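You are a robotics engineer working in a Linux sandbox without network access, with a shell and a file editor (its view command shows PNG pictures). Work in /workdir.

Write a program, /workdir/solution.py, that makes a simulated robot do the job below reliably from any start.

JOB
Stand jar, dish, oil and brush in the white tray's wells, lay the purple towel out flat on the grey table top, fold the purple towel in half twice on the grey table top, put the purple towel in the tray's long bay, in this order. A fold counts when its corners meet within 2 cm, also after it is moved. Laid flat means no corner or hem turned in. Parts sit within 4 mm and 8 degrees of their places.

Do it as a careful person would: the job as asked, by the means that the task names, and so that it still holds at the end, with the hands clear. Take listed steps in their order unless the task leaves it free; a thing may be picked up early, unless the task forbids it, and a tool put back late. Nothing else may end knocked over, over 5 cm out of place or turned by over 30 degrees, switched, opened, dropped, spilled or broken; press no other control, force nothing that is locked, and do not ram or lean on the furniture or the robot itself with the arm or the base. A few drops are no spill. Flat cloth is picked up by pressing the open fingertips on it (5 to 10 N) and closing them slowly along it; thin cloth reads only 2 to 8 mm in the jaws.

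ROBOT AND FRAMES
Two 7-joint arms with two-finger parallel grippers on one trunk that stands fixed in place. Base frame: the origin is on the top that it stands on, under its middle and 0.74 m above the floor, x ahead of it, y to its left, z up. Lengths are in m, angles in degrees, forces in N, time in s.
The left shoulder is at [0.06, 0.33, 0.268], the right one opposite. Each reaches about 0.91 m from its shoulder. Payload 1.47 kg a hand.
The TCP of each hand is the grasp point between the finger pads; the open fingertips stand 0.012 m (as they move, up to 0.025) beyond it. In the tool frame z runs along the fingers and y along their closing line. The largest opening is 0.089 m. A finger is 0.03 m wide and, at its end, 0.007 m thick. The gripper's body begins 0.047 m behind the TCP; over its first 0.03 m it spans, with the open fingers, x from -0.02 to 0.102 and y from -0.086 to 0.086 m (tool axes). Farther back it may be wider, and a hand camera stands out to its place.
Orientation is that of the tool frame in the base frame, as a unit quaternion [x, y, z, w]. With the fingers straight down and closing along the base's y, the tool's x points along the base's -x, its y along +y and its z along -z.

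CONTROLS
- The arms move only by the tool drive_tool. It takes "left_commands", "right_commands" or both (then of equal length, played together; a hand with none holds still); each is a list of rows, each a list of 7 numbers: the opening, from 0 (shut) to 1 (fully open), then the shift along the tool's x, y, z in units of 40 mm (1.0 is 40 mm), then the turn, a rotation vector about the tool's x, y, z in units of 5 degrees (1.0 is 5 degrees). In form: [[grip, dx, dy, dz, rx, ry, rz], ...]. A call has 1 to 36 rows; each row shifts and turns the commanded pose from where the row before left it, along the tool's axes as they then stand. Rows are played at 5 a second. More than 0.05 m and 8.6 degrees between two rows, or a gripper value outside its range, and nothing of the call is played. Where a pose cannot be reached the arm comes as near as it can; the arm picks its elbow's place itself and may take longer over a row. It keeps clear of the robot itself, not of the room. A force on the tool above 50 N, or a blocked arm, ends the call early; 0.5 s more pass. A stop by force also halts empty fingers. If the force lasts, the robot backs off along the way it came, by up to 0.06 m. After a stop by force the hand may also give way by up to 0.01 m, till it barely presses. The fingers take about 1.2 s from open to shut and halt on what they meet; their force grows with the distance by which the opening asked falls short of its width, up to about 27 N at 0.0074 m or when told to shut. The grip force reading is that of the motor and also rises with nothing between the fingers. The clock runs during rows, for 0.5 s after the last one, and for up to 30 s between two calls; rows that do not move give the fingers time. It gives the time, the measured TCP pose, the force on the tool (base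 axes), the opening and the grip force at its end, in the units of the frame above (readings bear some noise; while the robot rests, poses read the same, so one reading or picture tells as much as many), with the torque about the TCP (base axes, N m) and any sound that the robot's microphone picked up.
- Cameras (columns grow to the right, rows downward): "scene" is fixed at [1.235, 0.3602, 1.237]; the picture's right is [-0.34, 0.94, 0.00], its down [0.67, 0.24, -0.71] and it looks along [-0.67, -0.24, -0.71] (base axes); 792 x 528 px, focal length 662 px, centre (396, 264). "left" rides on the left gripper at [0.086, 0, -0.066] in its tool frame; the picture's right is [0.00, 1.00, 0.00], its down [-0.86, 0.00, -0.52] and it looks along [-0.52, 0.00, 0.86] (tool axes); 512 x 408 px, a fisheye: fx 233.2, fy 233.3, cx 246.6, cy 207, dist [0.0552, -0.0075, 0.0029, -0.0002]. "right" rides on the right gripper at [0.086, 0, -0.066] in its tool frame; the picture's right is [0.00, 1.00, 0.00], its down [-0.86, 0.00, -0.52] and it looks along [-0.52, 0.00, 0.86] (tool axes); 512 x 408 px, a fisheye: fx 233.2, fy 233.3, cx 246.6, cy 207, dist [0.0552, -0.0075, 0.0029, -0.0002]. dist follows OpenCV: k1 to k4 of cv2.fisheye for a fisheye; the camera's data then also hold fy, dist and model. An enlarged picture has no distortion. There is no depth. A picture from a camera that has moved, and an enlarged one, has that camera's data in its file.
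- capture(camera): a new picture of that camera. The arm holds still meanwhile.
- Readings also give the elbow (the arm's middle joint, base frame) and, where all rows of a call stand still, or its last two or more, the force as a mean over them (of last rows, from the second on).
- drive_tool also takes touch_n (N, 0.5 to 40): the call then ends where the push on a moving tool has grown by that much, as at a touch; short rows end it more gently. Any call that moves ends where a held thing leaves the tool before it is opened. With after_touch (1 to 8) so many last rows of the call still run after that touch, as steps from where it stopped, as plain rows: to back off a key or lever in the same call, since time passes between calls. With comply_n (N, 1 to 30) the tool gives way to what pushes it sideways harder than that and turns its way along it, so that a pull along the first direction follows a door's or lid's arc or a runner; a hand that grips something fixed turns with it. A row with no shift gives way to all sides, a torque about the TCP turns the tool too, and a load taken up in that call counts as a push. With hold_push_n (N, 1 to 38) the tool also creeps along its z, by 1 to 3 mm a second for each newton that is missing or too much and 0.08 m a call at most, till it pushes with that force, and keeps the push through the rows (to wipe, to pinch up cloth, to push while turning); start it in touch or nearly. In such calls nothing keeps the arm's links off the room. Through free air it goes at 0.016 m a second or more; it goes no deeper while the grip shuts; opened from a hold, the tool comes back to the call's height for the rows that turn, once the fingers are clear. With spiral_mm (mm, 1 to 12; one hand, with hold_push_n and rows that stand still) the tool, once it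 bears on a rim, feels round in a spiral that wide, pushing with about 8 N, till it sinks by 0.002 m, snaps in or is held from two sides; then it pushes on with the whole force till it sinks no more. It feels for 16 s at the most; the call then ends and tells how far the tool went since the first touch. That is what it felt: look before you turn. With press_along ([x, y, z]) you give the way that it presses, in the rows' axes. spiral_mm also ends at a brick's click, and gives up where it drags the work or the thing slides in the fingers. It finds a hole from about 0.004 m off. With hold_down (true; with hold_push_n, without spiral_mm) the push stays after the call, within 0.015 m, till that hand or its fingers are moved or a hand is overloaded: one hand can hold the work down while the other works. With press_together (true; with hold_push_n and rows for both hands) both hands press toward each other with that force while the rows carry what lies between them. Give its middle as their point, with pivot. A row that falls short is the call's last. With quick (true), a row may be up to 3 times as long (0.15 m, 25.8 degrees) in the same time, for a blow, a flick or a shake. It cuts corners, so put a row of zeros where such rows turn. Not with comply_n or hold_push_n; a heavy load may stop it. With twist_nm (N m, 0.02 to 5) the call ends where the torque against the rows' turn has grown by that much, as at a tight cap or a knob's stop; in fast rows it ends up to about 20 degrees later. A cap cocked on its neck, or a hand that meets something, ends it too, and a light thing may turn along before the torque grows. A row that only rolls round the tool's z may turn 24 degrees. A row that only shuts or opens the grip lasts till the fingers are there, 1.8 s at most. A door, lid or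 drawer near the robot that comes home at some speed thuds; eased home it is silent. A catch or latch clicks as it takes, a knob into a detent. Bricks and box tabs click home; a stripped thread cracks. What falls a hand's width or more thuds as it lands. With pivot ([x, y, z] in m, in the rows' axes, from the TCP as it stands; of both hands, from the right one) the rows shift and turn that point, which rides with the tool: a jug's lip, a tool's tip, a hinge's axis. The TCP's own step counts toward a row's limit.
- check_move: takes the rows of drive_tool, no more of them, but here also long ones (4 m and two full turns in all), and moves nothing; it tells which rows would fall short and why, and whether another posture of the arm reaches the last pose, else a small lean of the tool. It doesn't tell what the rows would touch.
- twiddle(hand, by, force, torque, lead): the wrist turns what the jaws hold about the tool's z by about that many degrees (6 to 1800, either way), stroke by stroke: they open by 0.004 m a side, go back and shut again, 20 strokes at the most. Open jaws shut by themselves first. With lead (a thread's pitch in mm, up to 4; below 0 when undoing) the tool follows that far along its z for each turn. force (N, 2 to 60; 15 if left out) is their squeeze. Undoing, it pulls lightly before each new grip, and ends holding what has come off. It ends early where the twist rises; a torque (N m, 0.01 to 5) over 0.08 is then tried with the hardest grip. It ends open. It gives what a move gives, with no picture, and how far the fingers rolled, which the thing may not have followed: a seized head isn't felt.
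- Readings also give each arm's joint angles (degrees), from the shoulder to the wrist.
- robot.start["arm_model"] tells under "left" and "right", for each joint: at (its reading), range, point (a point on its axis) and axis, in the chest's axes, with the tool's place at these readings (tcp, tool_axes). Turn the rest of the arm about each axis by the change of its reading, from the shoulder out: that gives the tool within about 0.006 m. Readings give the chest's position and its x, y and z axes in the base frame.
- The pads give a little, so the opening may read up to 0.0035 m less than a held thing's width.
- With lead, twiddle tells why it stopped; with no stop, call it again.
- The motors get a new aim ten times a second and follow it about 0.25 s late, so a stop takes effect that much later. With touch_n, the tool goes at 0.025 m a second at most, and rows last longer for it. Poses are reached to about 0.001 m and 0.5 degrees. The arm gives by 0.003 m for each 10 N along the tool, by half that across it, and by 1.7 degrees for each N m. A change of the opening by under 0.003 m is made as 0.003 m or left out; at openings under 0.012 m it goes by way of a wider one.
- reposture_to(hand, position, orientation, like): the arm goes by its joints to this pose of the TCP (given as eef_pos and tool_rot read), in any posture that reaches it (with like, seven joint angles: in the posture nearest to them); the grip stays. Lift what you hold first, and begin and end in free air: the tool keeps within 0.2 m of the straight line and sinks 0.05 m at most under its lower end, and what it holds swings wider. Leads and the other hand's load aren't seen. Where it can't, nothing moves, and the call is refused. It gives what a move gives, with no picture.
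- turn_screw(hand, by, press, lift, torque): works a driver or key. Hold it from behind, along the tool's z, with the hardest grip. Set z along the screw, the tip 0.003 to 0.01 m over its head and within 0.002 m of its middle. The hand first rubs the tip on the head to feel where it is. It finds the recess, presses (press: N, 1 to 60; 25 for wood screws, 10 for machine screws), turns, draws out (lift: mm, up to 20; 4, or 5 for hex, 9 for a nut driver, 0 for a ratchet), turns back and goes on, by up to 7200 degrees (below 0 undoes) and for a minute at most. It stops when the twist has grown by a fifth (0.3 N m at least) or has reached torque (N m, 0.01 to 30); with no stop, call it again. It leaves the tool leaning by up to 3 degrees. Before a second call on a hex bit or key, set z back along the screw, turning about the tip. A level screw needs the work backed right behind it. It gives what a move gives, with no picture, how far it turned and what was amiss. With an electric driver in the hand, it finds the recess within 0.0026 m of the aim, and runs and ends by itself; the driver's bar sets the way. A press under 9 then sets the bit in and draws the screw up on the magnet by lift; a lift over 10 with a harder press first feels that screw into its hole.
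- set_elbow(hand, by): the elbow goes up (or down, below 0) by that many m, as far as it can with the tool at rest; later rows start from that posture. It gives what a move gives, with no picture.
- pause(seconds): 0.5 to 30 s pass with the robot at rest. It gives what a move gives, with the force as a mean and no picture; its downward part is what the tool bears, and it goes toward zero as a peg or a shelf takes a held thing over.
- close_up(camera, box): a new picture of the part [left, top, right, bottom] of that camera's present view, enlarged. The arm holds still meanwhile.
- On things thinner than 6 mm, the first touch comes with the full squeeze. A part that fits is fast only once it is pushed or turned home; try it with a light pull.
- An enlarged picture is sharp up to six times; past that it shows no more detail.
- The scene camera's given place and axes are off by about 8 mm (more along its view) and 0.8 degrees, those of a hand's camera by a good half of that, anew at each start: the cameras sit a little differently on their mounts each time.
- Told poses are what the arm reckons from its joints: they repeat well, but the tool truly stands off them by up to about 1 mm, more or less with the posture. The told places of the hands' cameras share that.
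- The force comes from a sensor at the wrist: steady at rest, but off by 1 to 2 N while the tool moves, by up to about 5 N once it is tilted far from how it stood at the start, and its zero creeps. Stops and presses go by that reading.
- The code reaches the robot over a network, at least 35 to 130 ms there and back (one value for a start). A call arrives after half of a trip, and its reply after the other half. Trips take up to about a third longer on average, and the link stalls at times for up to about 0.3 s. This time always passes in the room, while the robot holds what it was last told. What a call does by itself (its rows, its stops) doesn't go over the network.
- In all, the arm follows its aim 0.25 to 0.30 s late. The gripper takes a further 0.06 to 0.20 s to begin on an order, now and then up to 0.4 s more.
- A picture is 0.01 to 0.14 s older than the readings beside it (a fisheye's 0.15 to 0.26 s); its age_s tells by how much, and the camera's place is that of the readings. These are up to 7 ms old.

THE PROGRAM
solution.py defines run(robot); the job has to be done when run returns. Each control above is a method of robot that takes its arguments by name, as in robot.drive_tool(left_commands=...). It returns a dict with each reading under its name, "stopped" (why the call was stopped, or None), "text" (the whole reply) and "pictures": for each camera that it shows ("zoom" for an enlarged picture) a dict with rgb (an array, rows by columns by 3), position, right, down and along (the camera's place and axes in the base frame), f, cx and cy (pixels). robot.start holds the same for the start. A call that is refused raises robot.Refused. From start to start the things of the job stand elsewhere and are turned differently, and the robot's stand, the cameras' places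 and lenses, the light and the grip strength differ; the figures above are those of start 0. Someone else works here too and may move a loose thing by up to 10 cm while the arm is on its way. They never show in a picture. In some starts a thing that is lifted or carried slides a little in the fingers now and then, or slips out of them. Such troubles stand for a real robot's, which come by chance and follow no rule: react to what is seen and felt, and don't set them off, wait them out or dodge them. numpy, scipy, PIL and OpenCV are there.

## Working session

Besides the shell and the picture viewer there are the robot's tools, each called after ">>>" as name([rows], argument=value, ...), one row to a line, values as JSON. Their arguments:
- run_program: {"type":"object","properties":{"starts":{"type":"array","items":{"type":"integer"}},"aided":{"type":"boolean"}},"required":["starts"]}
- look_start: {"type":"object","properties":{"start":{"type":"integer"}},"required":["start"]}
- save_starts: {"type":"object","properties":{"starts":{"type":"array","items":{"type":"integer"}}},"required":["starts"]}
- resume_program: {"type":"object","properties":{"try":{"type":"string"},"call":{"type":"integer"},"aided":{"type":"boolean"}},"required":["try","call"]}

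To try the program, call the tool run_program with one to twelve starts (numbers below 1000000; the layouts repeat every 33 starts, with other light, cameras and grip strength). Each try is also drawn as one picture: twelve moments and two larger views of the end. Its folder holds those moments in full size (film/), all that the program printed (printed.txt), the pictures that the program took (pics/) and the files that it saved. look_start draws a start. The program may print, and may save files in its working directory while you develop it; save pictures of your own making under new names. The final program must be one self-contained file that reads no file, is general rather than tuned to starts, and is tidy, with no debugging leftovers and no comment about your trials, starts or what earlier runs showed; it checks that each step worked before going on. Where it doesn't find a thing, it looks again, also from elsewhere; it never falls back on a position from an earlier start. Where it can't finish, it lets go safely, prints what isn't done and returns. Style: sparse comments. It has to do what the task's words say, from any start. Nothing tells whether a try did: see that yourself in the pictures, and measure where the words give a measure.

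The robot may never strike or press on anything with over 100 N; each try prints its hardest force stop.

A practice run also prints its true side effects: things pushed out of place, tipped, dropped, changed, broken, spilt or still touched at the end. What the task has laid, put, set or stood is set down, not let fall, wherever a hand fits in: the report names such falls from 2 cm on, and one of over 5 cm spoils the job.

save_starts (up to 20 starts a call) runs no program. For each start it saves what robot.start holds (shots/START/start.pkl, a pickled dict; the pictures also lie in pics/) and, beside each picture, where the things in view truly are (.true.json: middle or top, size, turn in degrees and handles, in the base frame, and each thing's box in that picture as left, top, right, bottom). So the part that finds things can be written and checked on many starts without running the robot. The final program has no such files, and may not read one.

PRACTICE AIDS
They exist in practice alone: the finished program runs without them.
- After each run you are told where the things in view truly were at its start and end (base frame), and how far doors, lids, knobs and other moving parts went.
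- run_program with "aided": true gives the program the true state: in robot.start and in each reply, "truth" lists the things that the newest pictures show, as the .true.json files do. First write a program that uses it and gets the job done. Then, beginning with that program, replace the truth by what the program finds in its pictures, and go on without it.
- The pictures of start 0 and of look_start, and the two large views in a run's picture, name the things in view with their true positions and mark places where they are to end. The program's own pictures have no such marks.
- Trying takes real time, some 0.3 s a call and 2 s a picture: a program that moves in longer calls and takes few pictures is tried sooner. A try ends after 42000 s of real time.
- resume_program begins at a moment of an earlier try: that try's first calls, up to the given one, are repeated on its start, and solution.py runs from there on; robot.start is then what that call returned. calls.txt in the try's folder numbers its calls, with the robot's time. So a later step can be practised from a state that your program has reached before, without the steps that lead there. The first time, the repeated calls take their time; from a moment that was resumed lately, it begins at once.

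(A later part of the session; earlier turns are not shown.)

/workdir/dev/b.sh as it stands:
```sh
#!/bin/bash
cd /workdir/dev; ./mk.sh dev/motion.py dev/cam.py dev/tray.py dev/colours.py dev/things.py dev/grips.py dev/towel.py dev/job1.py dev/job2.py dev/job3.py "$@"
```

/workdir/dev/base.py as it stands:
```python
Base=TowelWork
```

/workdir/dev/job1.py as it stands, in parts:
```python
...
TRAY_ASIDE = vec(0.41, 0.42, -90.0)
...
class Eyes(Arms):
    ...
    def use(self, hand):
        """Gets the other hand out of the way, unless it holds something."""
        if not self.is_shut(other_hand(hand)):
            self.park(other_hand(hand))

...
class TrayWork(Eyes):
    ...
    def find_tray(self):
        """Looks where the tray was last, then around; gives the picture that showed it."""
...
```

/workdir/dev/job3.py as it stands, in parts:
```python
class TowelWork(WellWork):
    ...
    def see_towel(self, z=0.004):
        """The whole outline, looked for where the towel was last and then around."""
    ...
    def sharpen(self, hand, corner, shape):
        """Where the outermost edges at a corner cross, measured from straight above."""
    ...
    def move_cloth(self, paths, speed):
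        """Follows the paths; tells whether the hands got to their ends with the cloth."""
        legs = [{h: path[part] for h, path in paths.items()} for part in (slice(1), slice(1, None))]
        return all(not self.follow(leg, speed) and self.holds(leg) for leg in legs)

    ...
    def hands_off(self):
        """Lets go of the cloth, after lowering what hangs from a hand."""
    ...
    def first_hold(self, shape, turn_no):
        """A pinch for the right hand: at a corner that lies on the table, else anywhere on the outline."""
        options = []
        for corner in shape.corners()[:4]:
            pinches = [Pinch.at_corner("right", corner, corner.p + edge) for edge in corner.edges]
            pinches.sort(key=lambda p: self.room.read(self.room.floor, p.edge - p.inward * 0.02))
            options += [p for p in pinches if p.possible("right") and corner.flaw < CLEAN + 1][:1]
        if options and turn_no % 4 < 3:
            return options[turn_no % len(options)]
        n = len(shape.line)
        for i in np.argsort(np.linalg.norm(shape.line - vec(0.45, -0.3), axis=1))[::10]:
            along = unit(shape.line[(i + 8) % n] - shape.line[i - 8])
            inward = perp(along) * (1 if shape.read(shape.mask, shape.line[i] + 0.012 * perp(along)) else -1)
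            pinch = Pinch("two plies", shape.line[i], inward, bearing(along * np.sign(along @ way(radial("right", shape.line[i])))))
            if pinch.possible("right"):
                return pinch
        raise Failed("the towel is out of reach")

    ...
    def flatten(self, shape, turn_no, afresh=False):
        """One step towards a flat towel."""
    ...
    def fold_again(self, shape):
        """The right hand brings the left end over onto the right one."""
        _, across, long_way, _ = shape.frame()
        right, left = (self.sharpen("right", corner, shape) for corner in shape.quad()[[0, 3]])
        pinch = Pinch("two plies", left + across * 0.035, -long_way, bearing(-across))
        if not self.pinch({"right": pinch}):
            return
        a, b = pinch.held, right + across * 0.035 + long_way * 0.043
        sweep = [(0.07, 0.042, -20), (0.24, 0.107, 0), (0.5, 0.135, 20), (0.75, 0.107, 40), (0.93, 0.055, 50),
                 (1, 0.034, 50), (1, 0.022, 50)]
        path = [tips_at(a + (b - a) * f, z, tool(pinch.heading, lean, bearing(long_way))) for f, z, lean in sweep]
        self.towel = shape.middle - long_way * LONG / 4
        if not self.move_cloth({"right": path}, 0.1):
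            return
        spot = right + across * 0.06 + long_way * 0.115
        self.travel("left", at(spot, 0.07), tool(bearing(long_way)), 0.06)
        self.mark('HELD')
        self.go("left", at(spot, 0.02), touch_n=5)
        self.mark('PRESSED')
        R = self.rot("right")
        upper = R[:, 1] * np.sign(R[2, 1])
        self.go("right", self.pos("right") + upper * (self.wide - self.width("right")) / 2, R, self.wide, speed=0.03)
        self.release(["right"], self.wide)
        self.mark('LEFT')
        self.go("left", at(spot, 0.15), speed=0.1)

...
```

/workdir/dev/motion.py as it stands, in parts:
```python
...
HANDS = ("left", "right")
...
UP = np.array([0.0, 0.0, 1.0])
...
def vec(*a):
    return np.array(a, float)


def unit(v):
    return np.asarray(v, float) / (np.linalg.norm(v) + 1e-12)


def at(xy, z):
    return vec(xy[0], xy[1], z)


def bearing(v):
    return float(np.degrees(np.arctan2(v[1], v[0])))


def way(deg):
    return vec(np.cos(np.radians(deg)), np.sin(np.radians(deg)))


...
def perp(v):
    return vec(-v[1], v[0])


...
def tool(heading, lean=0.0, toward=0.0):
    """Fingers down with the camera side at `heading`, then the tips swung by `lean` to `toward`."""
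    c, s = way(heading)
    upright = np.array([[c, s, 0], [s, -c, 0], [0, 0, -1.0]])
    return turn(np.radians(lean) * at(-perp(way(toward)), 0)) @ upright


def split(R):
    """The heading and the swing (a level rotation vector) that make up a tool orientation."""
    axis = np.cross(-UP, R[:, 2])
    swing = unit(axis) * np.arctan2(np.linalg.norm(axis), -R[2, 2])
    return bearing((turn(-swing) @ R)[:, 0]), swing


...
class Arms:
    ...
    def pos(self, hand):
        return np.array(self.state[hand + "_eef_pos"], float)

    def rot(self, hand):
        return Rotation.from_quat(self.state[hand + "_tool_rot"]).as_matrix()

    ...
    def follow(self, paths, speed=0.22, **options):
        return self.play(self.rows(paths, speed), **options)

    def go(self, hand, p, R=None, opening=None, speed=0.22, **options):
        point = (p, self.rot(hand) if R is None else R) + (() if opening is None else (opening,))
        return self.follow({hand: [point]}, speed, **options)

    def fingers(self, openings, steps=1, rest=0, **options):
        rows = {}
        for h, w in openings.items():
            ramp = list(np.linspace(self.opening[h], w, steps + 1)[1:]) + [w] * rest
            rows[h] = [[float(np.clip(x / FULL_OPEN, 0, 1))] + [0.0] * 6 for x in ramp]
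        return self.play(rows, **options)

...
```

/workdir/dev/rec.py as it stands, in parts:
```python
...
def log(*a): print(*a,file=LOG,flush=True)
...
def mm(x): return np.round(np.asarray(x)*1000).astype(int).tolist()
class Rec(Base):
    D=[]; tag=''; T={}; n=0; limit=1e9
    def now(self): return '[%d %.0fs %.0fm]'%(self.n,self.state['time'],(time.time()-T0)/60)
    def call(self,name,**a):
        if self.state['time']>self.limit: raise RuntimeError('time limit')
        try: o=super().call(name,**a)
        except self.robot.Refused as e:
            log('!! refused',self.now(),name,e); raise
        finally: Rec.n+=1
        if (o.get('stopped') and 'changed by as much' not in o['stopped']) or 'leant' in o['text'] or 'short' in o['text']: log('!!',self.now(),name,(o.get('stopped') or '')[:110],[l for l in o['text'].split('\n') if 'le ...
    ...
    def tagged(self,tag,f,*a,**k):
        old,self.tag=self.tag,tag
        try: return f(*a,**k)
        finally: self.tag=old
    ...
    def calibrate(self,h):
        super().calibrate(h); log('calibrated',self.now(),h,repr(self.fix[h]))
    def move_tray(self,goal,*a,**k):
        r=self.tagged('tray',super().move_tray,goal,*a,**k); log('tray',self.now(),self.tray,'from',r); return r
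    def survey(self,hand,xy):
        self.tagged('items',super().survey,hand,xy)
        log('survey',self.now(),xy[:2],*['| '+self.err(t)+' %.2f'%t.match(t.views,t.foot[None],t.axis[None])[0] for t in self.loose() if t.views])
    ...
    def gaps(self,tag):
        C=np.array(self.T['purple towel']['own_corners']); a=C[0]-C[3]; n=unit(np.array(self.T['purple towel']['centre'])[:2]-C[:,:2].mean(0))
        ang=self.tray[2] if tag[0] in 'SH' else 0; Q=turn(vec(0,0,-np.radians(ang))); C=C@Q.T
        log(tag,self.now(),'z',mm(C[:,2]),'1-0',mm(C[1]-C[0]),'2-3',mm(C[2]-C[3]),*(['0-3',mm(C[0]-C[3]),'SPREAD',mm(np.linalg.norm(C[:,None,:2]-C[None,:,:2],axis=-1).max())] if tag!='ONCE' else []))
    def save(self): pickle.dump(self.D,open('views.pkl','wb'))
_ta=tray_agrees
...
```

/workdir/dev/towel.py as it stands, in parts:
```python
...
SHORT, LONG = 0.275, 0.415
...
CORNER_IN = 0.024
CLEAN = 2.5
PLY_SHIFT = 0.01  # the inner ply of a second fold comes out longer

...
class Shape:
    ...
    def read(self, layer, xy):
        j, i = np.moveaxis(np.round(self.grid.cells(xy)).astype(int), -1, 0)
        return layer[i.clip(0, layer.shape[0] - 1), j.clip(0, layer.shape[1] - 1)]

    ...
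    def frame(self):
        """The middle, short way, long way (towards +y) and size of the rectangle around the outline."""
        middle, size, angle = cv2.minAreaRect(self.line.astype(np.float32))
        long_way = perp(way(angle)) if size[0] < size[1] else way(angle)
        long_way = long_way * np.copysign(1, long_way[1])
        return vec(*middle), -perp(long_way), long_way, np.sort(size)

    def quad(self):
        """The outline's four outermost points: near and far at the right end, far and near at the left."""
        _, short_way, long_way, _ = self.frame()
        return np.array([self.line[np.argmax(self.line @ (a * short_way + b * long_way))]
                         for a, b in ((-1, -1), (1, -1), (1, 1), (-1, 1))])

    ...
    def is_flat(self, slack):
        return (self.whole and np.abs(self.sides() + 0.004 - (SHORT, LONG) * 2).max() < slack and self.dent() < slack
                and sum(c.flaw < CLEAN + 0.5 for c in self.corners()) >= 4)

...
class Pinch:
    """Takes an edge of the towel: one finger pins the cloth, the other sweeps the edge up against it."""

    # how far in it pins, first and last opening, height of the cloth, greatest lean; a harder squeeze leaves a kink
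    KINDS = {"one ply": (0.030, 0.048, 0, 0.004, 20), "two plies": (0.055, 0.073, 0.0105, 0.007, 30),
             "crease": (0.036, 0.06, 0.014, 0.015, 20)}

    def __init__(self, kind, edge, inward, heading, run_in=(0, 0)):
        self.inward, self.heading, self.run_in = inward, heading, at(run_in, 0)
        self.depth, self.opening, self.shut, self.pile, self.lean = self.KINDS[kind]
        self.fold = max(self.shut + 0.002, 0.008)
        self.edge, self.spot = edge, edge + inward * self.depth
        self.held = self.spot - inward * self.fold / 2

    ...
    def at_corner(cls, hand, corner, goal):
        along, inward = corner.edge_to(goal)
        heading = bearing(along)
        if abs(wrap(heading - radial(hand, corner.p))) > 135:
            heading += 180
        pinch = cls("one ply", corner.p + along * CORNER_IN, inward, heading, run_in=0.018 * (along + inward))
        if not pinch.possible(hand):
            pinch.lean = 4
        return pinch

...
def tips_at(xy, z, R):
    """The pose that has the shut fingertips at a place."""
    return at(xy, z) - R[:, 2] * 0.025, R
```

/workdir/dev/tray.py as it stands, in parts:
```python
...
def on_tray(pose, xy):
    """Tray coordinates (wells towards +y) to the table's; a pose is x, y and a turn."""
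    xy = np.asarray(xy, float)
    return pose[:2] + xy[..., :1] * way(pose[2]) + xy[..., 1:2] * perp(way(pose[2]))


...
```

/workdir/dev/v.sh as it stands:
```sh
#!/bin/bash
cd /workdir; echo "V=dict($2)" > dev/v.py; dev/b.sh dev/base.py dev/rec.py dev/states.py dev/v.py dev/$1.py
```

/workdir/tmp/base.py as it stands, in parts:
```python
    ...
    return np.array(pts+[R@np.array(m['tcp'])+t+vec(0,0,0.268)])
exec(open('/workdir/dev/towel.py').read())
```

View /workdir/tmp/a.jpg

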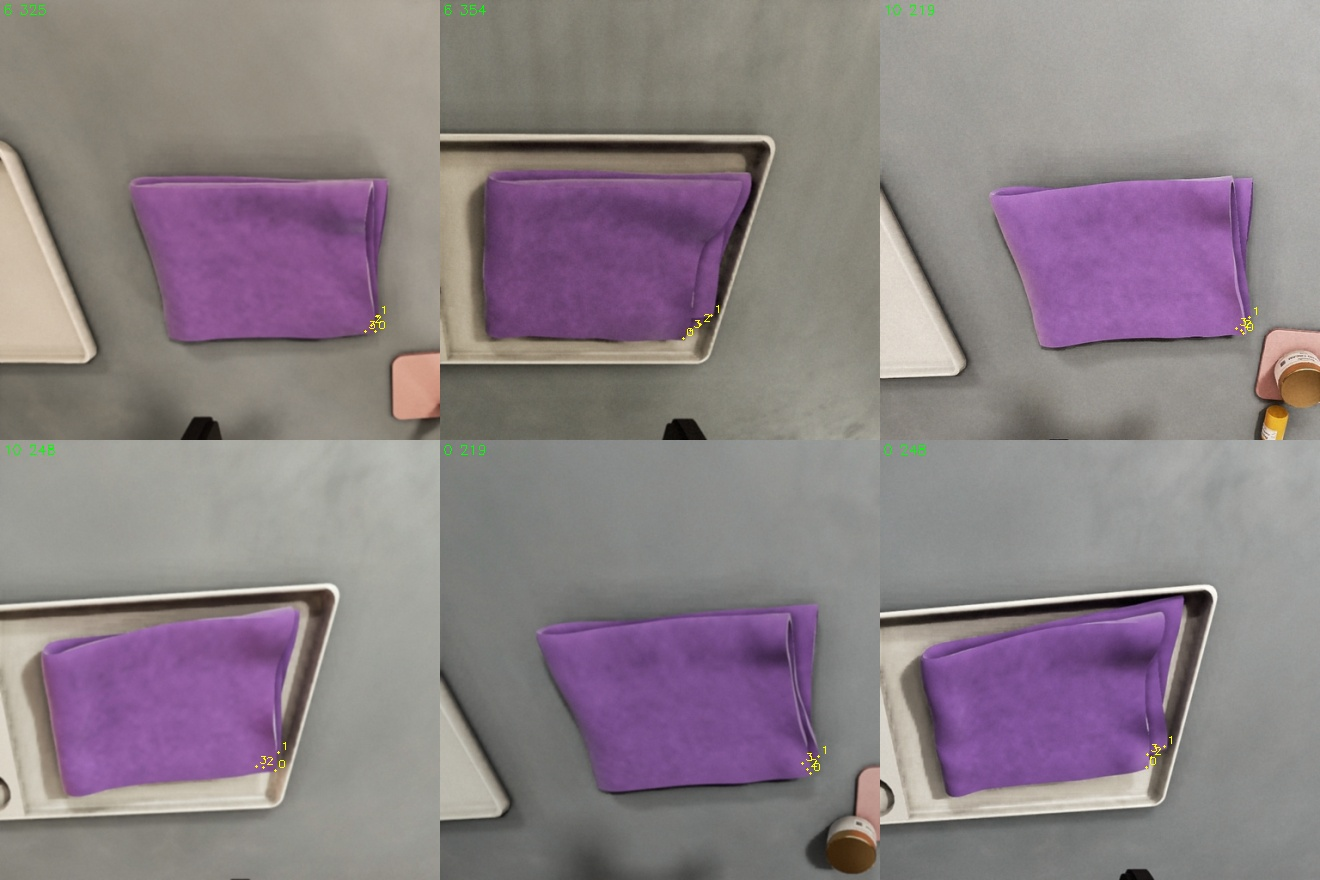

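```bash
cd /workdir && python3 - <<'E'
p='dev/towel.py'; s=open(p).read()
s=s.replace('''KINDS = {"one ply": (0.030, 0.048, 0, 0.004, 20), "two plies": (0.055, 0.073, 0.0105, 0.007, 30),
             "crease": (0.036, 0.06, 0.014, 0.015, 20)}''','''KINDS = {"corner": (0.030, 0.048, 0, 0.004, 20), "heap": (0.04, 0.06, 0, 0.007, 20),
             "one ply": (0.030, 0.048, 0.004, 0.004, 20), "two plies": (0.055, 0.073, 0.01, 0.007, 30),
             "crease": (0.036, 0.06, 0.0125, 0.015, 20)}''')
s=s.replace('pinch = cls("one ply", corner.p','pinch = cls("corner", corner.p')
s=s.replace('PLY_SHIFT = 0.01 ','PLY_SHIFT = 0.012 ')
open(p,'w').write(s)
p='dev/job3.py'; s=open(p).read()
s=s.replace('Pinch("two plies", shape.line[i]','Pinch("heap", shape.line[i]')
s=s.replace("        self.mark('HELD')\n","").replace("        self.mark('PRESSED')\n","").replace("        self.mark('LEFT')\n","").replace('self.wide','0.034')
s=s.replace('right + across * 0.035 + long_way * 0.043','right + across * 0.033 + long_way * 0.045')
open(p,'w').write(s)
p='dev/rec.py'; s=open(p).read()
s=s.replace("ang=self.tray[2] if tag[0] in 'SH' else 0","ang=self.tray[2] if tag[0] in 'SH' else self.ang").replace("limit=1e9","limit=1e9; ang=0").replace("if tag!='ONCE' else","if tag[0]!='O' else").replace("'2-3',mm(C[2]-C[3]),*","'2-3',mm(C[2]-C[3]),*(['c0',mm(C[0]),'c3',mm(C[3])] if tag[0]=='O' else []),*")
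s=s.replace("    def save(self)","    def mark(self,tag):\n        self.tagged('mark',self.call,'close_up',camera='scene',box=[130,230,470,490]); self.gaps(tag)\n    def save(self)")
open(p,'w').write(s)
E
grep -n "^outline\|^ pinch" runs/057_start26/log.txt | tail -2 | cut -c1-200; tail -4 runs/057_start26/calls.txt | cut -c1-300
cat > dev/e31.py <<'E'
def fold_once(self, shape):
        near_right, far_right, far_left, near_left = (
            self.sharpen(hand, corner, shape) for hand, corner in zip(("right", "right", "left", "left"), shape.quad()))
        along = unit(far_right - far_left)
        inward = -perp(along)
        self.ang=bearing(-inward)
        depth,zs=((0.030,0.014),(0.040,0.017))[self.v1]
        Pinch.KINDS['one ply']=(depth,depth+0.018,0.004,0.004,20)
        ends = {"left": (far_left, near_left - inward * (depth+0.002), along), "right": (far_right, near_right - inward * (depth+0.002), -along)}
        pinches = {h: Pinch("one ply", far + CORNER_IN * e, inward, bearing(e)) for h, (far, _, e) in ends.items()}
        if not self.pinch(pinches):
            return
        sweep = [(0.1, 0.03, -10, 0.001), (0.25, 0.068, 0, 0.002), (0.5, 0.122-depth, 0, 0.002),
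                 (0.78, 0.067, 0, 0.002), (0.98, 0.035, 0, 0.002), (1, 0.017, 0, 0.001)]
        paths = {}
        for h, (_, near, e) in ends.items():
            a, b = pinches[h].held, near + CORNER_IN * e + along * PLY_SHIFT
            paths[h] = [tips_at(a + (b - a) * f - e * apart, z, tool(bearing(e), lean, bearing(-inward)))
                        for f, z, lean, apart in sweep]
        if self.move_cloth(paths, 0.1):
            self.mark('OHELD')
            self.follow({h:[(self.pos(h)+at(inward,0)*0.022,self.rot(h),0.05)]*3 for h in HANDS},0.03)
            self.mark('OPEN')
            self.follow({h:[(at(self.pos(h)[:2]+inward*f,z+0.023),self.rot(h)) for f,z in ((0.008,zs),(depth+0.02,zs),(depth+0.025,zs+0.02))] for h in HANDS},0.04)
            self.follow({h: [(at(self.pos(h), 0.15), self.rot(h))] for h in HANDS}, 0.15)
        self.towel = shape.middle + inward * SHORT / 4
Rec.fold_once=fold_once
def stow(self, shape):
        middle, across, long_way, size = shape.frame()
        off=(0,0.018)[self.v2]
        crease = middle + long_way * size[1] / 2-across*off
        pinch = Pinch("crease", crease, -long_way, bearing(-perp(long_way)))
        self.use("left")
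        self.gaps('S0')
        if not self.pinch({"left": pinch}, push=6):
            return
        self.mark('SP')
        ahead = perp(way(self.tray[2]))
        def pose(xy, z, towards, lean=15):
            return tips_at(xy, z, tool(bearing(-perp(towards)), lean, bearing(towards)))
        if self.v2:
            path = [pose(pinch.held, 0.02, long_way, -20), pose(pinch.held + long_way * 0.02, 0.03, long_way,-20)]
            path += [pose(on_tray(self.tray, (-off, y)), z, ahead,l) for y, z,l in ((-0.205, 0.038,-20), (-0.1, 0.038,-20), (-0.03, 0.025,-20), (0.04, 0.018,-20), (0.052, 0.016,0))]
        else:
            path = [pose(pinch.held, 0.025, long_way, -20), pose(pinch.held + long_way * 0.01, 0.03, long_way)]
            path += [pose(on_tray(self.tray, (0, y)), z, ahead) for y, z in ((-0.215, 0.06), (-0.03, 0.06), (0.02, 0.04), (0.03, 0.02))]
        self.towel = on_tray(self.tray, (0, -0.036))
        self.move_cloth({"left": path[:3]}, 0.08); self.mark('S1')
        if self.move_cloth({"left": path[3:]}, 0.08):
            self.mark('S2')
            self.go("left", self.pos("left") + at(ahead, 0) * 0.012, opening=0.04, speed=0.03)
            self.fingers({"left": 0.04}, rest=1)
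            self.go("left", self.pos("left") + UP * 0.12, speed=0.1)
Rec.stow=stow
def run(robot):
    A=Rec(robot); A.limit=900
    try:
        A.find_tray(); A.calibrate('left'); A.calibrate('right')
        A.v1,A.v2=divmod(int(A.tray[0]*1e6)%4,2); log('VARIANT',A.v1,A.v2)
        home=A.move_tray(TRAY_ASIDE); A.room.survey(A.tray)
        for k in range(7):
            s=A.see_towel()
            if s.is_flat(0.016): break
            A.flatten(s,k); A.hands_off()
        log('FLAT',A.now(),s.is_flat(0.016))
        if s.is_flat(0.016):
            A.fold_once(s); A.hands_off(); s=A.see_towel(0.008); A.gaps('ONCE')
            if s.cover>0.6: return
            A.fold_again(s); A.hands_off(); s=A.see_towel(0.014); A.gaps('TWICE')
            if s.cover>0.3: return
            middle,_,lw,size=s.frame()
            goal=middle+lw*(0.28-middle[1])/lw[1]
            A.move_tray(vec(max(goal[0],0.36),0.28,bearing(lw)-90))
            s=A.see_towel(0.014); A.stow(s); A.hands_off(); s=A.see_towel(0.018); A.gaps('STOWED')
    except Exception:
        log(traceback.format_exc()); print('EXC',traceback.format_exc()[-100:])
    finally: A.save()
E
dev/b.sh dev/base.py dev/rec.py dev/e31.py
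```

```text
7:outline [72 131s 3m]  cover 0.29 size [212, 236] sides [65, 218, 166, 225] dent 53 [1 e1]0.9 [2 e2]1.0 x3.4 | TRUE [[366, -10, 33], [581, -131, 4], [423, -222, 3], [440, -25, 3]] top 52 open 0.29 sp
8:outline [78 138s 3m]  cover 0.29 size [217, 240] sides [65, 225, 182, 220] dent 45 [1 e1]0.8 [2 e1]0.8 x3.3 | TRUE [[366, -10, 33], [581, -131, 4], [423, -222, 3], [440, -25, 3]] top 52 open 0.29 sp
76 136.3 s reposture_to
77 138.0 s drive_tool
78 138.0 s close_up
79 141.2 s reposture_to
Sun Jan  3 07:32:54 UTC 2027
```

>>> run_program(starts=[0,2,10,16,24,12,27,1,5,6,8,9], aided=true)

```text
start 0: the program ran to its end; ended at 424 s after 249 calls; force stops 0; side effects: none; picture: runs/058_start0/film.png
truly, at the start (base frame, m): manicure tray middle [0.312, 0.238, 0.009], turned -98.0 degrees; hand cream jar middle [0.237, -0.255, 0.024], turned 22.0 degrees; dappen dish middle [0.228, -0.388, 0.02], turned -107.0 degrees; cuticle oil bottle middle [0.316, -0.495, 0.044], turned 0.0 degrees; dust brush middle [0.199, -0.51, 0.013], turned -85.0 degrees; purple towel middle [0.48, -0.365, 0.022], its own corners [[0.4, -0.291, 0.027], [0.607, -0.33, 0.004], [0.48, -0.478, 0.003], [0.477, -0.289, 0.007]], 27% lying open; grey table top top [0.225, -0.05, 0.0], turned 90.0 degrees; tray's long bay top [0.276, 0.243, 0.004], turned -98.0 degrees
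truly, at the end (base frame, m): manicure tray middle [0.361, 0.278, 0.009], turned 2.0 degrees; hand cream jar middle [0.237, -0.255, 0.024], turned 22.0 degrees; dappen dish middle [0.228, -0.388, 0.02], turned -107.0 degrees; cuticle oil bottle middle [0.316, -0.495, 0.044], turned 0.0 degrees; dust brush middle [0.199, -0.51, 0.013], turned -85.0 degrees; purple towel middle [0.368, 0.239, 0.017], its own corners [[0.297, 0.14, 0.028], [0.308, 0.147, 0.019], [0.305, 0.132, 0.013], [0.299, 0.143, 0.007]], 28% lying open; grey table top top [0.225, -0.05, 0.0], turned 90.0 degrees; tray's long bay top [0.362, 0.242, 0.004], turned 2.0 degrees; care board middle [0.279, -0.385, 0.003], turned 93.0 degrees

start 2: the program ran to its end; ended at 405 s after 249 calls; force stops 0; side effects: none; picture: runs/058_start2/film.png
truly, at the start (base frame, m): manicure tray middle [0.451, 0.306, 0.009], turned 164.0 degrees; hand cream jar middle [0.268, -0.288, 0.025], turned 87.0 degrees; dappen dish middle [0.299, -0.407, 0.021], turned 96.0 degrees; cuticle oil bottle middle [0.247, -0.351, 0.044], turned 55.0 degrees; dust brush middle [0.174, -0.485, 0.012], turned 73.0 degrees; purple towel middle [0.473, -0.371, 0.022], its own corners [[0.4, -0.289, 0.027], [0.603, -0.349, 0.004], [0.461, -0.484, 0.003], [0.477, -0.295, 0.007]], 28% lying open; grey table top top [0.225, -0.05, 0.0], turned 90.0 degrees; tray's long bay top [0.461, 0.341, 0.004], turned 164.0 degrees; care board middle [0.263, -0.373, 0.003], turned 87.0 degrees
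truly, at the end (base frame, m): manicure tray middle [0.363, 0.28, 0.009], turned 2.0 degrees; hand cream jar middle [0.268, -0.288, 0.025], turned 87.0 degrees; dappen dish middle [0.299, -0.407, 0.021], turned 96.0 degrees; cuticle oil bottle middle [0.247, -0.351, 0.044], turned 55.0 degrees; dust brush middle [0.174, -0.485, 0.012], turned 73.0 degrees; purple towel middle [0.357, 0.249, 0.016], its own corners [[0.278, 0.164, 0.028], [0.283, 0.165, 0.019], [0.288, 0.146, 0.013], [0.287, 0.152, 0.007]], 28% lying open; grey table top top [0.225, -0.05, 0.0], turned 90.0 degrees; tray's long bay top [0.364, 0.244, 0.004], turned 2.0 degrees; care board middle [0.263, -0.373, 0.003], turned 87.0 degrees

start 10: the program ran to its end; ended at 401 s after 249 calls; force stops 0; side effects: none; picture: runs/058_start10/film.png
truly, at the start (base frame, m): manicure tray middle [0.32, 0.268, 0.009], turned -116.0 degrees; hand cream jar middle [0.272, -0.26, 0.025], turned 85.0 degrees; dappen dish middle [0.221, -0.374, 0.021], turned 59.0 degrees; cuticle oil bottle middle [0.179, -0.241, 0.013], turned 86.0 degrees; dust brush middle [0.297, -0.463, 0.044], turned -113.0 degrees; purple towel middle [0.46, -0.417, 0.022], its own corners [[0.388, -0.335, 0.027], [0.59, -0.395, 0.004], [0.448, -0.53, 0.003], [0.465, -0.341, 0.007]], 27% lying open; grey table top top [0.225, -0.05, 0.0], turned 90.0 degrees; tray's long bay top [0.287, 0.284, 0.004], turned -116.0 degrees
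truly, at the end (base frame, m): manicure tray middle [0.36, 0.28, 0.009], turned 3.0 degrees; hand cream jar middle [0.272, -0.26, 0.025], turned 85.0 degrees; dappen dish middle [0.221, -0.374, 0.021], turned 59.0 degrees; cuticle oil bottle middle [0.179, -0.241, 0.013], turned 86.0 degrees; dust brush middle [0.297, -0.463, 0.044], turned -113.0 degrees; purple towel middle [0.356, 0.245, 0.016], its own corners [[0.284, 0.156, 0.027], [0.29, 0.147, 0.023], [0.29, 0.142, 0.014], [0.29, 0.15, 0.007]], 27% lying open; grey table top top [0.225, -0.05, 0.0], turned 90.0 degrees; tray's long bay top [0.362, 0.244, 0.004], turned 3.0 degrees; care board middle [0.265, -0.345, 0.003], turned 85.0 degrees

start 16: the program ran to its end; ended at 421 s after 248 calls; force stops 0; side effects: none; picture: runs/058_start16/film.png
truly, at the start (base frame, m): manicure tray middle [0.358, 0.274, 0.009], turned -3.0 degrees; hand cream jar middle [0.298, -0.252, 0.025], turned 14.0 degrees; dappen dish middle [0.228, -0.389, 0.02], turned 1.0 degrees; cuticle oil bottle middle [0.245, -0.446, 0.044], turned -143.0 degrees; dust brush middle [0.224, -0.29, 0.044], turned 95.0 degrees; purple towel middle [0.458, -0.433, 0.022], its own corners [[0.394, -0.344, 0.027], [0.59, -0.423, 0.004], [0.436, -0.544, 0.003], [0.47, -0.358, 0.007]], 27% lying open; grey table top top [0.225, -0.05, 0.0], turned 90.0 degrees; tray's long bay top [0.355, 0.238, 0.004], turned -3.0 degrees; care board middle [0.276, -0.356, 0.003], turned 97.0 degrees
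truly, at the end (base frame, m): manicure tray middle [0.369, 0.28, 0.009], turned 5.0 degrees; hand cream jar middle [0.298, -0.252, 0.025], turned 14.0 degrees; dappen dish middle [0.228, -0.389, 0.02], turned 1.0 degrees; cuticle oil bottle middle [0.245, -0.446, 0.044], turned -143.0 degrees; dust brush middle [0.224, -0.29, 0.044], turned 95.0 degrees; purple towel middle [0.373, 0.247, 0.019], its own corners [[0.299, 0.13, 0.019], [0.351, 0.178, 0.032], [0.408, 0.188, 0.022], [0.301, 0.115, 0.007]], 30% lying open; grey table top top [0.225, -0.05, 0.0], turned 90.0 degrees; tray's long bay top [0.373, 0.245, 0.004], turned 5.0 degrees; care board middle [0.276, -0.356, 0.003], turned 97.0 degrees

start 24: the program ran to its end; ended at 410 s after 249 calls; force stops 0; side effects: none; picture: runs/058_start24/film.png
truly, at the start (base frame, m): manicure tray middle [0.437, 0.32, 0.009], turned -153.0 degrees; hand cream jar middle [0.212, -0.28, 0.024], turned -122.0 degrees; dappen dish middle [0.282, -0.425, 0.021], turned -115.0 degrees; cuticle oil bottle middle [0.173, -0.387, 0.013], turned 91.0 degrees; dust brush middle [0.179, -0.439, 0.012], turned -102.0 degrees; purple towel middle [0.444, -0.346, 0.022], its own corners [[0.348, -0.293, 0.027], [0.559, -0.282, 0.004], [0.471, -0.456, 0.003], [0.422, -0.273, 0.007]], 27% lying open; grey table top top [0.225, -0.05, 0.0], turned 90.0 degrees; tray's long bay top [0.42, 0.352, 0.004], turned -153.0 degrees; care board middle [0.265, -0.37, 0.003], turned 90.0 degrees
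truly, at the end (base frame, m): manicure tray middle [0.36, 0.28, 0.009], turned 2.0 degrees; hand cream jar middle [0.212, -0.28, 0.024], turned -122.0 degrees; dappen dish middle [0.282, -0.425, 0.021], turned -115.0 degrees; cuticle oil bottle middle [0.173, -0.387, 0.013], turned 91.0 degrees; dust brush middle [0.179, -0.439, 0.012], turned -102.0 degrees; purple towel middle [0.365, 0.233, 0.016], its own corners [[0.307, 0.129, 0.028], [0.302, 0.128, 0.019], [0.307, 0.129, 0.012], [0.305, 0.141, 0.007]], 26% lying open; grey table top top [0.225, -0.05, 0.0], turned 90.0 degrees; tray's long bay top [0.361, 0.244, 0.004], turned 2.0 degrees; care board middle [0.265, -0.37, 0.003], turned 90.0 degrees

start 12: the program ran to its end; ended at 418 s after 249 calls; force stops 0; side effects: none; picture: runs/058_start12/film.png
truly, at the start (base frame, m): manicure tray middle [0.436, 0.254, 0.009], turned -1.0 degrees; hand cream jar middle [0.244, -0.257, 0.025], turned 124.0 degrees; dappen dish middle [0.214, -0.489, 0.02], turned -167.0 degrees; cuticle oil bottle middle [0.3, -0.347, 0.044], turned 16.0 degrees; dust brush middle [0.308, -0.413, 0.038], turned -156.0 degrees; purple towel middle [0.466, -0.383, 0.022], its own corners [[0.399, -0.296, 0.027], [0.597, -0.37, 0.004], [0.446, -0.495, 0.003], [0.476, -0.308, 0.007]], 27% lying open; grey table top top [0.225, -0.05, 0.0], turned 90.0 degrees; tray's long bay top [0.436, 0.218, 0.004], turned -1.0 degrees; care board middle [0.261, -0.364, 0.003], turned 79.0 degrees
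truly, at the end (base frame, m): manicure tray middle [0.372, 0.279, 0.009], turned 1.0 degrees; hand cream jar middle [0.244, -0.257, 0.025], turned 124.0 degrees; dappen dish middle [0.214, -0.489, 0.02], turned -167.0 degrees; cuticle oil bottle middle [0.3, -0.347, 0.044], turned 16.0 degrees; dust brush middle [0.308, -0.413, 0.038], turned -156.0 degrees; purple towel middle [0.355, 0.235, 0.016], its own corners [[0.269, 0.164, 0.031], [0.276, 0.141, 0.021], [0.282, 0.14, 0.016], [0.282, 0.146, 0.007]], 28% lying open; grey table top top [0.225, -0.05, 0.0], turned 90.0 degrees; tray's long bay top [0.373, 0.243, 0.004], turned 1.0 degrees; care board middle [0.261, -0.364, 0.003], turned 79.0 degrees

start 27: the program ran to its end; ended at 421 s after 251 calls; force stops 0; side effects: none; picture: runs/058_start27/film.png
truly, at the start (base frame, m): manicure tray middle [0.314, 0.195, 0.009], turned -82.0 degrees; hand cream jar middle [0.247, -0.271, 0.025], turned 167.0 degrees; dappen dish middle [0.221, -0.358, 0.019], turned 116.0 degrees; cuticle oil bottle middle [0.307, -0.391, 0.044], turned -162.0 degrees; dust brush middle [0.304, -0.503, 0.038], turned 114.0 degrees; purple towel middle [0.44, -0.302, 0.022], its own corners [[0.355, -0.234, 0.027], [0.565, -0.258, 0.004], [0.448, -0.415, 0.003], [0.432, -0.226, 0.007]], 27% lying open; grey table top top [0.225, -0.05, 0.0], turned 90.0 degrees; tray's long bay top [0.278, 0.19, 0.004], turned -82.0 degrees; care board middle [0.277, -0.352, 0.003], turned 81.0 degrees
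truly, at the end (base frame, m): manicure tray middle [0.366, 0.279, 0.009], turned 2.0 degrees; hand cream jar middle [0.247, -0.271, 0.025], turned 167.0 degrees; dappen dish middle [0.221, -0.358, 0.019], turned 116.0 degrees; cuticle oil bottle middle [0.307, -0.391, 0.044], turned -162.0 degrees; dust brush middle [0.304, -0.503, 0.038], turned 114.0 degrees; purple towel middle [0.372, 0.23, 0.016], its own corners [[0.316, 0.124, 0.03], [0.318, 0.123, 0.02], [0.315, 0.125, 0.013], [0.31, 0.137, 0.007]], 27% lying open; grey table top top [0.225, -0.05, 0.0], turned 90.0 degrees; tray's long bay top [0.367, 0.243, 0.004], turned 2.0 degrees; care board middle [0.277, -0.352, 0.003], turned 81.0 degrees
truly, parts that move: pink order box inner wall turns from 90 (shut) to 0 (open) degrees: -0 at the start, -0 to -0 on the way, -0 at the end

start 1: the program ran to its end; ended at 85 s after 49 calls; force stops 0; side effects: none; picture: runs/058_start1/film.png
truly, at the start (base frame, m): manicure tray middle [0.381, 0.318, 0.009], turned 128.0 degrees; hand cream jar middle [0.305, -0.239, 0.024], turned 135.0 degrees; dappen dish middle [0.221, -0.237, 0.019], turned -144.0 degrees; cuticle oil bottle middle [0.24, -0.321, 0.044], turned -180.0 degrees; dust brush middle [0.353, -0.425, 0.012], turned 86.0 degrees; purple towel middle [0.481, -0.392, 0.022], its own corners [[0.407, -0.31, 0.027], [0.61, -0.367, 0.004], [0.471, -0.505, 0.003], [0.484, -0.315, 0.007]], 27% lying open; grey table top top [0.225, -0.05, 0.0], turned 90.0 degrees; tray's long bay top [0.41, 0.34, 0.004], turned 128.0 degrees; care board middle [0.265, -0.37, 0.003], turned 90.0 degrees
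truly, at the end (base frame, m): manicure tray middle [0.381, 0.318, 0.009], turned 128.0 degrees; hand cream jar middle [0.305, -0.239, 0.024], turned 135.0 degrees; dappen dish middle [0.221, -0.237, 0.019], turned -144.0 degrees; cuticle oil bottle middle [0.24, -0.321, 0.044], turned -180.0 degrees; dust brush middle [0.353, -0.425, 0.012], turned 86.0 degrees; purple towel middle [0.481, -0.392, 0.022], its own corners [[0.407, -0.31, 0.027], [0.61, -0.367, 0.004], [0.471, -0.505, 0.003], [0.484, -0.315, 0.007]], 27% lying open; grey table top top [0.225, -0.05, 0.0], turned 90.0 degrees; tray's long bay top [0.41, 0.34, 0.004], turned 128.0 degrees; care board middle [0.265, -0.37, 0.003], turned 90.0 degrees
EXC outline does not fit the pictures")
<run_path>.Failed: the tray's outline does not fit the pictures

start 5: the program ran to its end; ended at 420 s after 249 calls; force stops 0; side effects: none; picture: runs/058_start5/film.png
truly, at the start (base frame, m): manicure tray middle [0.352, 0.275, 0.009], turned -164.0 degrees; hand cream jar middle [0.303, -0.233, 0.024], turned 0.0 degrees; dappen dish middle [0.294, -0.327, 0.021], turned -174.0 degrees; cuticle oil bottle middle [0.236, -0.318, 0.044], turned 121.0 degrees; dust brush middle [0.242, -0.455, 0.044], turned 85.0 degrees; purple towel middle [0.446, -0.392, 0.022], its own corners [[0.361, -0.324, 0.027], [0.571, -0.348, 0.004], [0.454, -0.505, 0.003], [0.438, -0.317, 0.007]], 27% lying open; grey table top top [0.225, -0.05, 0.0], turned 90.0 degrees; tray's long bay top [0.342, 0.31, 0.004], turned -164.0 degrees; care board middle [0.25, -0.36, 0.003], turned 85.0 degrees
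truly, at the end (base frame, m): manicure tray middle [0.362, 0.281, 0.009], turned 3.0 degrees; hand cream jar middle [0.301, -0.231, 0.024], turned 10.0 degrees; dappen dish middle [0.294, -0.327, 0.021], turned -174.0 degrees; cuticle oil bottle middle [0.236, -0.318, 0.044], turned 121.0 degrees; dust brush middle [0.242, -0.455, 0.044], turned 85.0 degrees; purple towel middle [0.366, 0.234, 0.016], its own corners [[0.308, 0.128, 0.028], [0.307, 0.128, 0.02], [0.309, 0.13, 0.013], [0.305, 0.141, 0.007]], 26% lying open; grey table top top [0.225, -0.05, 0.0], turned 90.0 degrees; tray's long bay top [0.363, 0.245, 0.004], turned 3.0 degrees; care board middle [0.25, -0.36, 0.003], turned 85.0 degrees

start 6: the program ran to its end; ended at 420 s after 249 calls; force stops 0; side effects: none; picture: runs/058_start6/film.png
truly, at the start (base frame, m): manicure tray middle [0.351, 0.305, 0.009], turned -156.0 degrees; hand cream jar middle [0.309, -0.33, 0.023], turned -167.0 degrees; dappen dish middle [0.208, -0.439, 0.019], turned -94.0 degrees; cuticle oil bottle middle [0.221, -0.29, 0.044], turned -7.0 degrees; dust brush middle [0.263, -0.44, 0.044], turned 95.0 degrees; purple towel middle [0.478, -0.366, 0.022], its own corners [[0.41, -0.28, 0.027], [0.609, -0.349, 0.004], [0.462, -0.478, 0.003], [0.486, -0.29, 0.007]], 27% lying open; grey table top top [0.225, -0.05, 0.0], turned 90.0 degrees; tray's long bay top [0.336, 0.338, 0.004], turned -156.0 degrees
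truly, at the end (base frame, m): manicure tray middle [0.361, 0.28, 0.009], turned 5.0 degrees; hand cream jar middle [0.309, -0.33, 0.023], turned -167.0 degrees; dappen dish middle [0.208, -0.439, 0.019], turned -94.0 degrees; cuticle oil bottle middle [0.221, -0.29, 0.044], turned -7.0 degrees; dust brush middle [0.263, -0.44, 0.044], turned 95.0 degrees; purple towel middle [0.36, 0.25, 0.016], its own corners [[0.297, 0.153, 0.028], [0.299, 0.15, 0.02], [0.303, 0.143, 0.013], [0.302, 0.148, 0.007]], 27% lying open; grey table top top [0.225, -0.05, 0.0], turned 90.0 degrees; tray's long bay top [0.364, 0.244, 0.004], turned 5.0 degrees; care board middle [0.254, -0.345, 0.003], turned 95.0 degrees

start 8: the program ran to its end; ended at 400 s after 249 calls; force stops 0; side effects: none; picture: runs/058_start8/film.png
truly, at the start (base frame, m): manicure tray middle [0.355, 0.228, 0.009], turned -92.0 degrees; hand cream jar middle [0.284, -0.233, 0.023], turned -111.0 degrees; dappen dish middle [0.275, -0.4, 0.021], turned -103.0 degrees; cuticle oil bottle middle [0.224, -0.48, 0.044], turned -179.0 degrees; dust brush middle [0.29, -0.303, 0.044], turned -143.0 degrees; purple towel middle [0.45, -0.348, 0.022], its own corners [[0.364, -0.281, 0.027], [0.574, -0.303, 0.004], [0.46, -0.461, 0.003], [0.441, -0.273, 0.007]], 27% lying open; grey table top top [0.225, -0.05, 0.0], turned 90.0 degrees; tray's long bay top [0.319, 0.23, 0.004], turned -92.0 degrees; care board middle [0.265, -0.37, 0.003], turned 90.0 degrees
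truly, at the end (base frame, m): manicure tray middle [0.372, 0.278, 0.009], turned 0.0 degrees; hand cream jar middle [0.284, -0.233, 0.023], turned -111.0 degrees; dappen dish middle [0.275, -0.4, 0.021], turned -103.0 degrees; cuticle oil bottle middle [0.224, -0.48, 0.044], turned -179.0 degrees; dust brush middle [0.29, -0.303, 0.044], turned -143.0 degrees; purple towel middle [0.38, 0.238, 0.017], its own corners [[0.307, 0.136, 0.021], [0.323, 0.147, 0.018], [0.318, 0.13, 0.013], [0.31, 0.14, 0.007]], 27% lying open; grey table top top [0.225, -0.05, 0.0], turned 90.0 degrees; tray's long bay top [0.372, 0.242, 0.004], turned 0.0 degrees; care board middle [0.265, -0.37, 0.003], turned 90.0 degrees

start 9: the program ran to its end; ended at 431 s after 268 calls; force stops 0; side effects: none; picture: runs/058_start9/film.png
truly, at the start (base frame, m): manicure tray middle [0.366, 0.306, 0.009], turned -130.0 degrees; hand cream jar middle [0.224, -0.309, 0.025], turned 15.0 degrees; dappen dish middle [0.245, -0.386, 0.021], turned 177.0 degrees; cuticle oil bottle middle [0.181, -0.524, 0.013], turned -90.0 degrees; dust brush middle [0.318, -0.395, 0.038], turned -108.0 degrees; purple towel middle [0.48, -0.375, 0.022], its own corners [[0.395, -0.306, 0.027], [0.605, -0.331, 0.004], [0.488, -0.488, 0.003], [0.472, -0.299, 0.007]], 27% lying open; grey table top top [0.225, -0.05, 0.0], turned 90.0 degrees; tray's long bay top [0.338, 0.329, 0.004], turned -130.0 degrees; care board middle [0.26, -0.381, 0.003], turned 94.0 degrees
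truly, at the end (base frame, m): manicure tray middle [0.359, 0.279, 0.009], turned 6.0 degrees; hand cream jar middle [0.224, -0.309, 0.025], turned 15.0 degrees; dappen dish middle [0.245, -0.386, 0.021], turned 177.0 degrees; cuticle oil bottle middle [0.181, -0.524, 0.013], turned -90.0 degrees; dust brush middle [0.318, -0.395, 0.038], turned -108.0 degrees; purple towel middle [0.351, 0.243, 0.016], its own corners [[0.281, 0.153, 0.028], [0.282, 0.153, 0.019], [0.288, 0.133, 0.012], [0.287, 0.147, 0.007]], 27% lying open; grey table top top [0.225, -0.05, 0.0], turned 90.0 degrees; tray's long bay top [0.363, 0.243, 0.004], turned 6.0 degrees; care board middle [0.26, -0.381, 0.003], turned 94.0 degrees
```

```bash
cd /workdir && cat > tmp/g.py <<'E'
import sys,glob,re
tags=sys.argv[2].split('|') if len(sys.argv)>2 else None
R=[]
for d in sorted(glob.glob('/workdir/runs/%s*'%sys.argv[1])):
    L=open(d+'/log.txt').read().split('\n')
    v=' '.join(l[8:] for l in L if l.startswith('VARIANT'))
    w=[ '/'.join(re.findall(r' w ([0-9.]+)',l)) for l in L if l.startswith((' pinch',' moved'))]
    o='V%s #%s w %s\n '%(v,d.split('start')[-1],' '.join(w[-7:]))
    for l in L:
        t=l.split(' ')[0]
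        if l.startswith(('!!','Refused')) or 'Error' in t or 'Failed' in t: o+=' |'+l[:110]
        elif ' 1-0 ' in l and (tags is None or t in tags):
            g=[eval(x) for x in re.findall(r'\[[-0-9, ]+\]',l)]
            o+=' |%s '%t[:3]+' '.join(['z%d,%d'%(g[0][1],g[0][2])] if t[0]=='O' else [])+''.join(' %d,%d'%tuple(x[:2]) for x in g[1:4])+(' S'+l.split('SPREAD ')[-1] if 'SPREAD' in l else '')
    R.append(o)
print('\n'.join(sorted(R)))
E
python3 tmp/g.py 058 "OHELD|OPEN|ONCE";python3 tmp/g.py 058 "S0|SP|S1|S2|STOWED" | cut -d'w' -f1 | paste - -; head -5 runs/058_start1/log.txt | cut -c1-200
```

```text
V #1 w 
  |<run_path>.Failed: the tray's outline does not fit the pictures
V0 0 #16 w 5.6/6.0 4.8/6.0 6.7 6.7 15.6 14.9 14.9
  |!! [138 247s 8m] drive_tool stopped in row 9 (left hand): the held thing left the tool; the commanded pose is  |ONC z9,32 64,-38 120,89 319,197
V0 1 #2 w 6.5/6.0 3.9/5.7 11.2 8.3 15.1 14.0 14.3
  |OHE z34,16 24,-27 30,-4 316,212 |OPE z11,21 2,-24 4,-6 309,210 |ONC z11,17 2,-24 2,-7 309,210
V0 1 #9 w 5.5/6.7 4.7/6.0 11.2 10.7 16.0 14.0 13.5
  |OHE z37,23 22,-14 24,-5 314,204 |OPE z9,12 -2,-23 3,-14 314,199 |ONC z9,11 -2,-23 3,-14 314,199
V1 0 #0 w 6.5/6.5 4.4/6.0 12.8 10.4 16.0 13.3 13.3
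  |OHE z37,20 35,-28 41,-10 311,212 |OPE z9,22 9,-25 11,-10 312,213 |ONC z9,18 9,-25 9,-10 312,213
V1 0 #24 w 4.7/6.5 4.3/5.9 11.2 9.9 15.5 14.3 14.3
  |OHE z51,21 31,-19 36,-12 315,204 |OPE z8,15 -7,-18 1,-12 315,204 |ONC z8,14 -7,-18 0,-12 315,204
V1 0 #27 w 6.3/6.3 4.8/6.1 11.5 10.5 16.4 13.2 13.2
  |OHE z43,22 34,-20 40,-12 315,213 |OPE z9,14 0,-15 4,-12 315,212 |ONC z9,13 0,-15 4,-12 315,212 |!! [173 307s 11m] drive_tool stopped in row 3 (left hand): the held thing left the tool; the commanded pose is
V1 0 #5 w 4.8/6.1 4.4/5.4 11.6 9.9 15.0 13.6 13.9
  |OHE z45,20 33,-17 40,-11 315,206 |OPE z9,14 -4,-15 4,-12 314,203 |ONC z9,14 -4,-15 4,-12 314,203
V1 0 #8 w 6.8/6.5 4.4/6.1 12.7 10.4 16.0 13.1 13.7
  |OHE z36,20 33,-32 42,-11 312,211 |OPE z11,26 10,-28 14,-9 313,211 |ONC z11,19 10,-28 10,-8 313,211
V1 1 #10 w 10.8/6.4 4.4/6.0 12.0 10.3 16.3 14.5 14.0
  |OHE z45,20 33,-13 37,-11 313,219 |OPE z8,15 -5,-16 2,-11 313,217 |ONC z8,14 -5,-16 2,-11 313,217
V1 1 #12 w 6.1/6.1 6.1/6.1 11.5 10.7 14.5 13.2 13.7
  |OHE z19,19 35,-13 37,-9 320,228 |OPE z22,14 -2,-15 0,-10 320,228 |ONC z20,14 -5,-14 0,-10 320,228
V1 1 #6 w 5.0/5.9 5.0/5.9 10.6 10.9 15.8 14.5 14.5
  |OHE z40,21 34,-19 38,-9 316,183 |OPE z9,15 -4,-16 3,-10 316,182 |ONC z9,14 -4,-16 3,-10 316,182
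V #1 	  |<run_path>.Failed: the tray's outline does not fit the pictures
V0 0 #16 	  |!! [138 247s 8m] drive_tool stopped in ro
V0 1 #2 	  |S0  2,2 1,-7 -3,-3 S7 |SP  2,1 0,-7 -4,-1 S7 |S1  3,1 -1,-7 -7,3 S12 |S2  5,1 1,-5 -9,13 S21 |STO  5,1 1,-6 -9,12 S21
V0 1 #9 	  |S0  -2,2 2,-14 2,-10 S14 |SP  -3,2 2,-15 0,-8 S16 |S1  -1,2 -1,-15 -3,-5 S15 |S2  1,0 0,-14 -5,8 S22 |STO  1,0 0,-14 -5,7 S21
V1 0 #0 	  |S0  9,6 6,-9 4,-5 S13 |SP  9,5 6,-10 2,-3 S13 |S1  9,5 6,-10 1,-1 S15 |S2  12,7 6,-10 -2,-2 S16 |STO  11,7 6,-11 -2,-3 S15
V1 0 #24 	  |S0  -7,-1 0,-12 4,-10 S12 |SP  -7,-2 0,-12 4,-8 S12 |S1  -7,-1 -1,-13 3,-10 S13 |S2  -5,-2 1,-12 2,-11 S13 |STO  -5,-1 1,-12 1,-12 S13
V1 0 #27 	  |!! [173 307s 11m] drive_tool stopped in ro
V1 0 #5 	  |S0  -2,0 2,-12 4,-10 S12 |SP  -2,-1 2,-11 4,-9 S11 |S1  -2,0 3,-11 4,-10 S12 |S2  -3,1 3,-11 4,-14 S15 |STO  -1,0 3,-11 2,-13 S13
V1 0 #8 	  |S0  14,9 7,-9 -1,-4 S17 |SP  13,9 7,-9 -1,-2 S17 |S1  14,9 7,-8 -1,-1 S17 |S2  16,11 8,-10 -3,-4 S19 |STO  16,11 8,-10 -3,-4 S19
V1 1 #10 	  |S0  -2,-1 0,-11 4,-8 S11 |SP  -2,-1 0,-12 3,-9 S12 |S1  0,-3 -1,-11 1,-6 S11 |S2  5,-9 -1,-8 -7,6 S15 |STO  5,-9 0,-8 -6,6 S15
V1 1 #12 	  |S0  -5,-5 -1,-10 2,-7 S12 |SP  -1,-12 -1,-11 -3,0 S13 |S1  3,-17 -1,-10 -8,7 S18 |S2  6,-22 0,-6 -13,18 S27 |STO  6,-23 0,-6 -13,18 S27
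V1 1 #6 	  |S0  -5,0 2,-10 6,-11 S12 |SP  -5,0 2,-10 6,-10 S11 |S1  -3,-1 2,-10 4,-8 S10 |S2  2,-3 0,-6 -5,5 S13 |STO  2,-3 1,-5 -5,5 S12
Traceback (most recent call last):
  File "solution.py", line 1758, in run
    A.find_tray(); A.calibrate('left'); A.calibrate('right')
                   ~~~~~~~~~~~^^^^^^^^
  File "solution.py", line 1648, in calibrate
```

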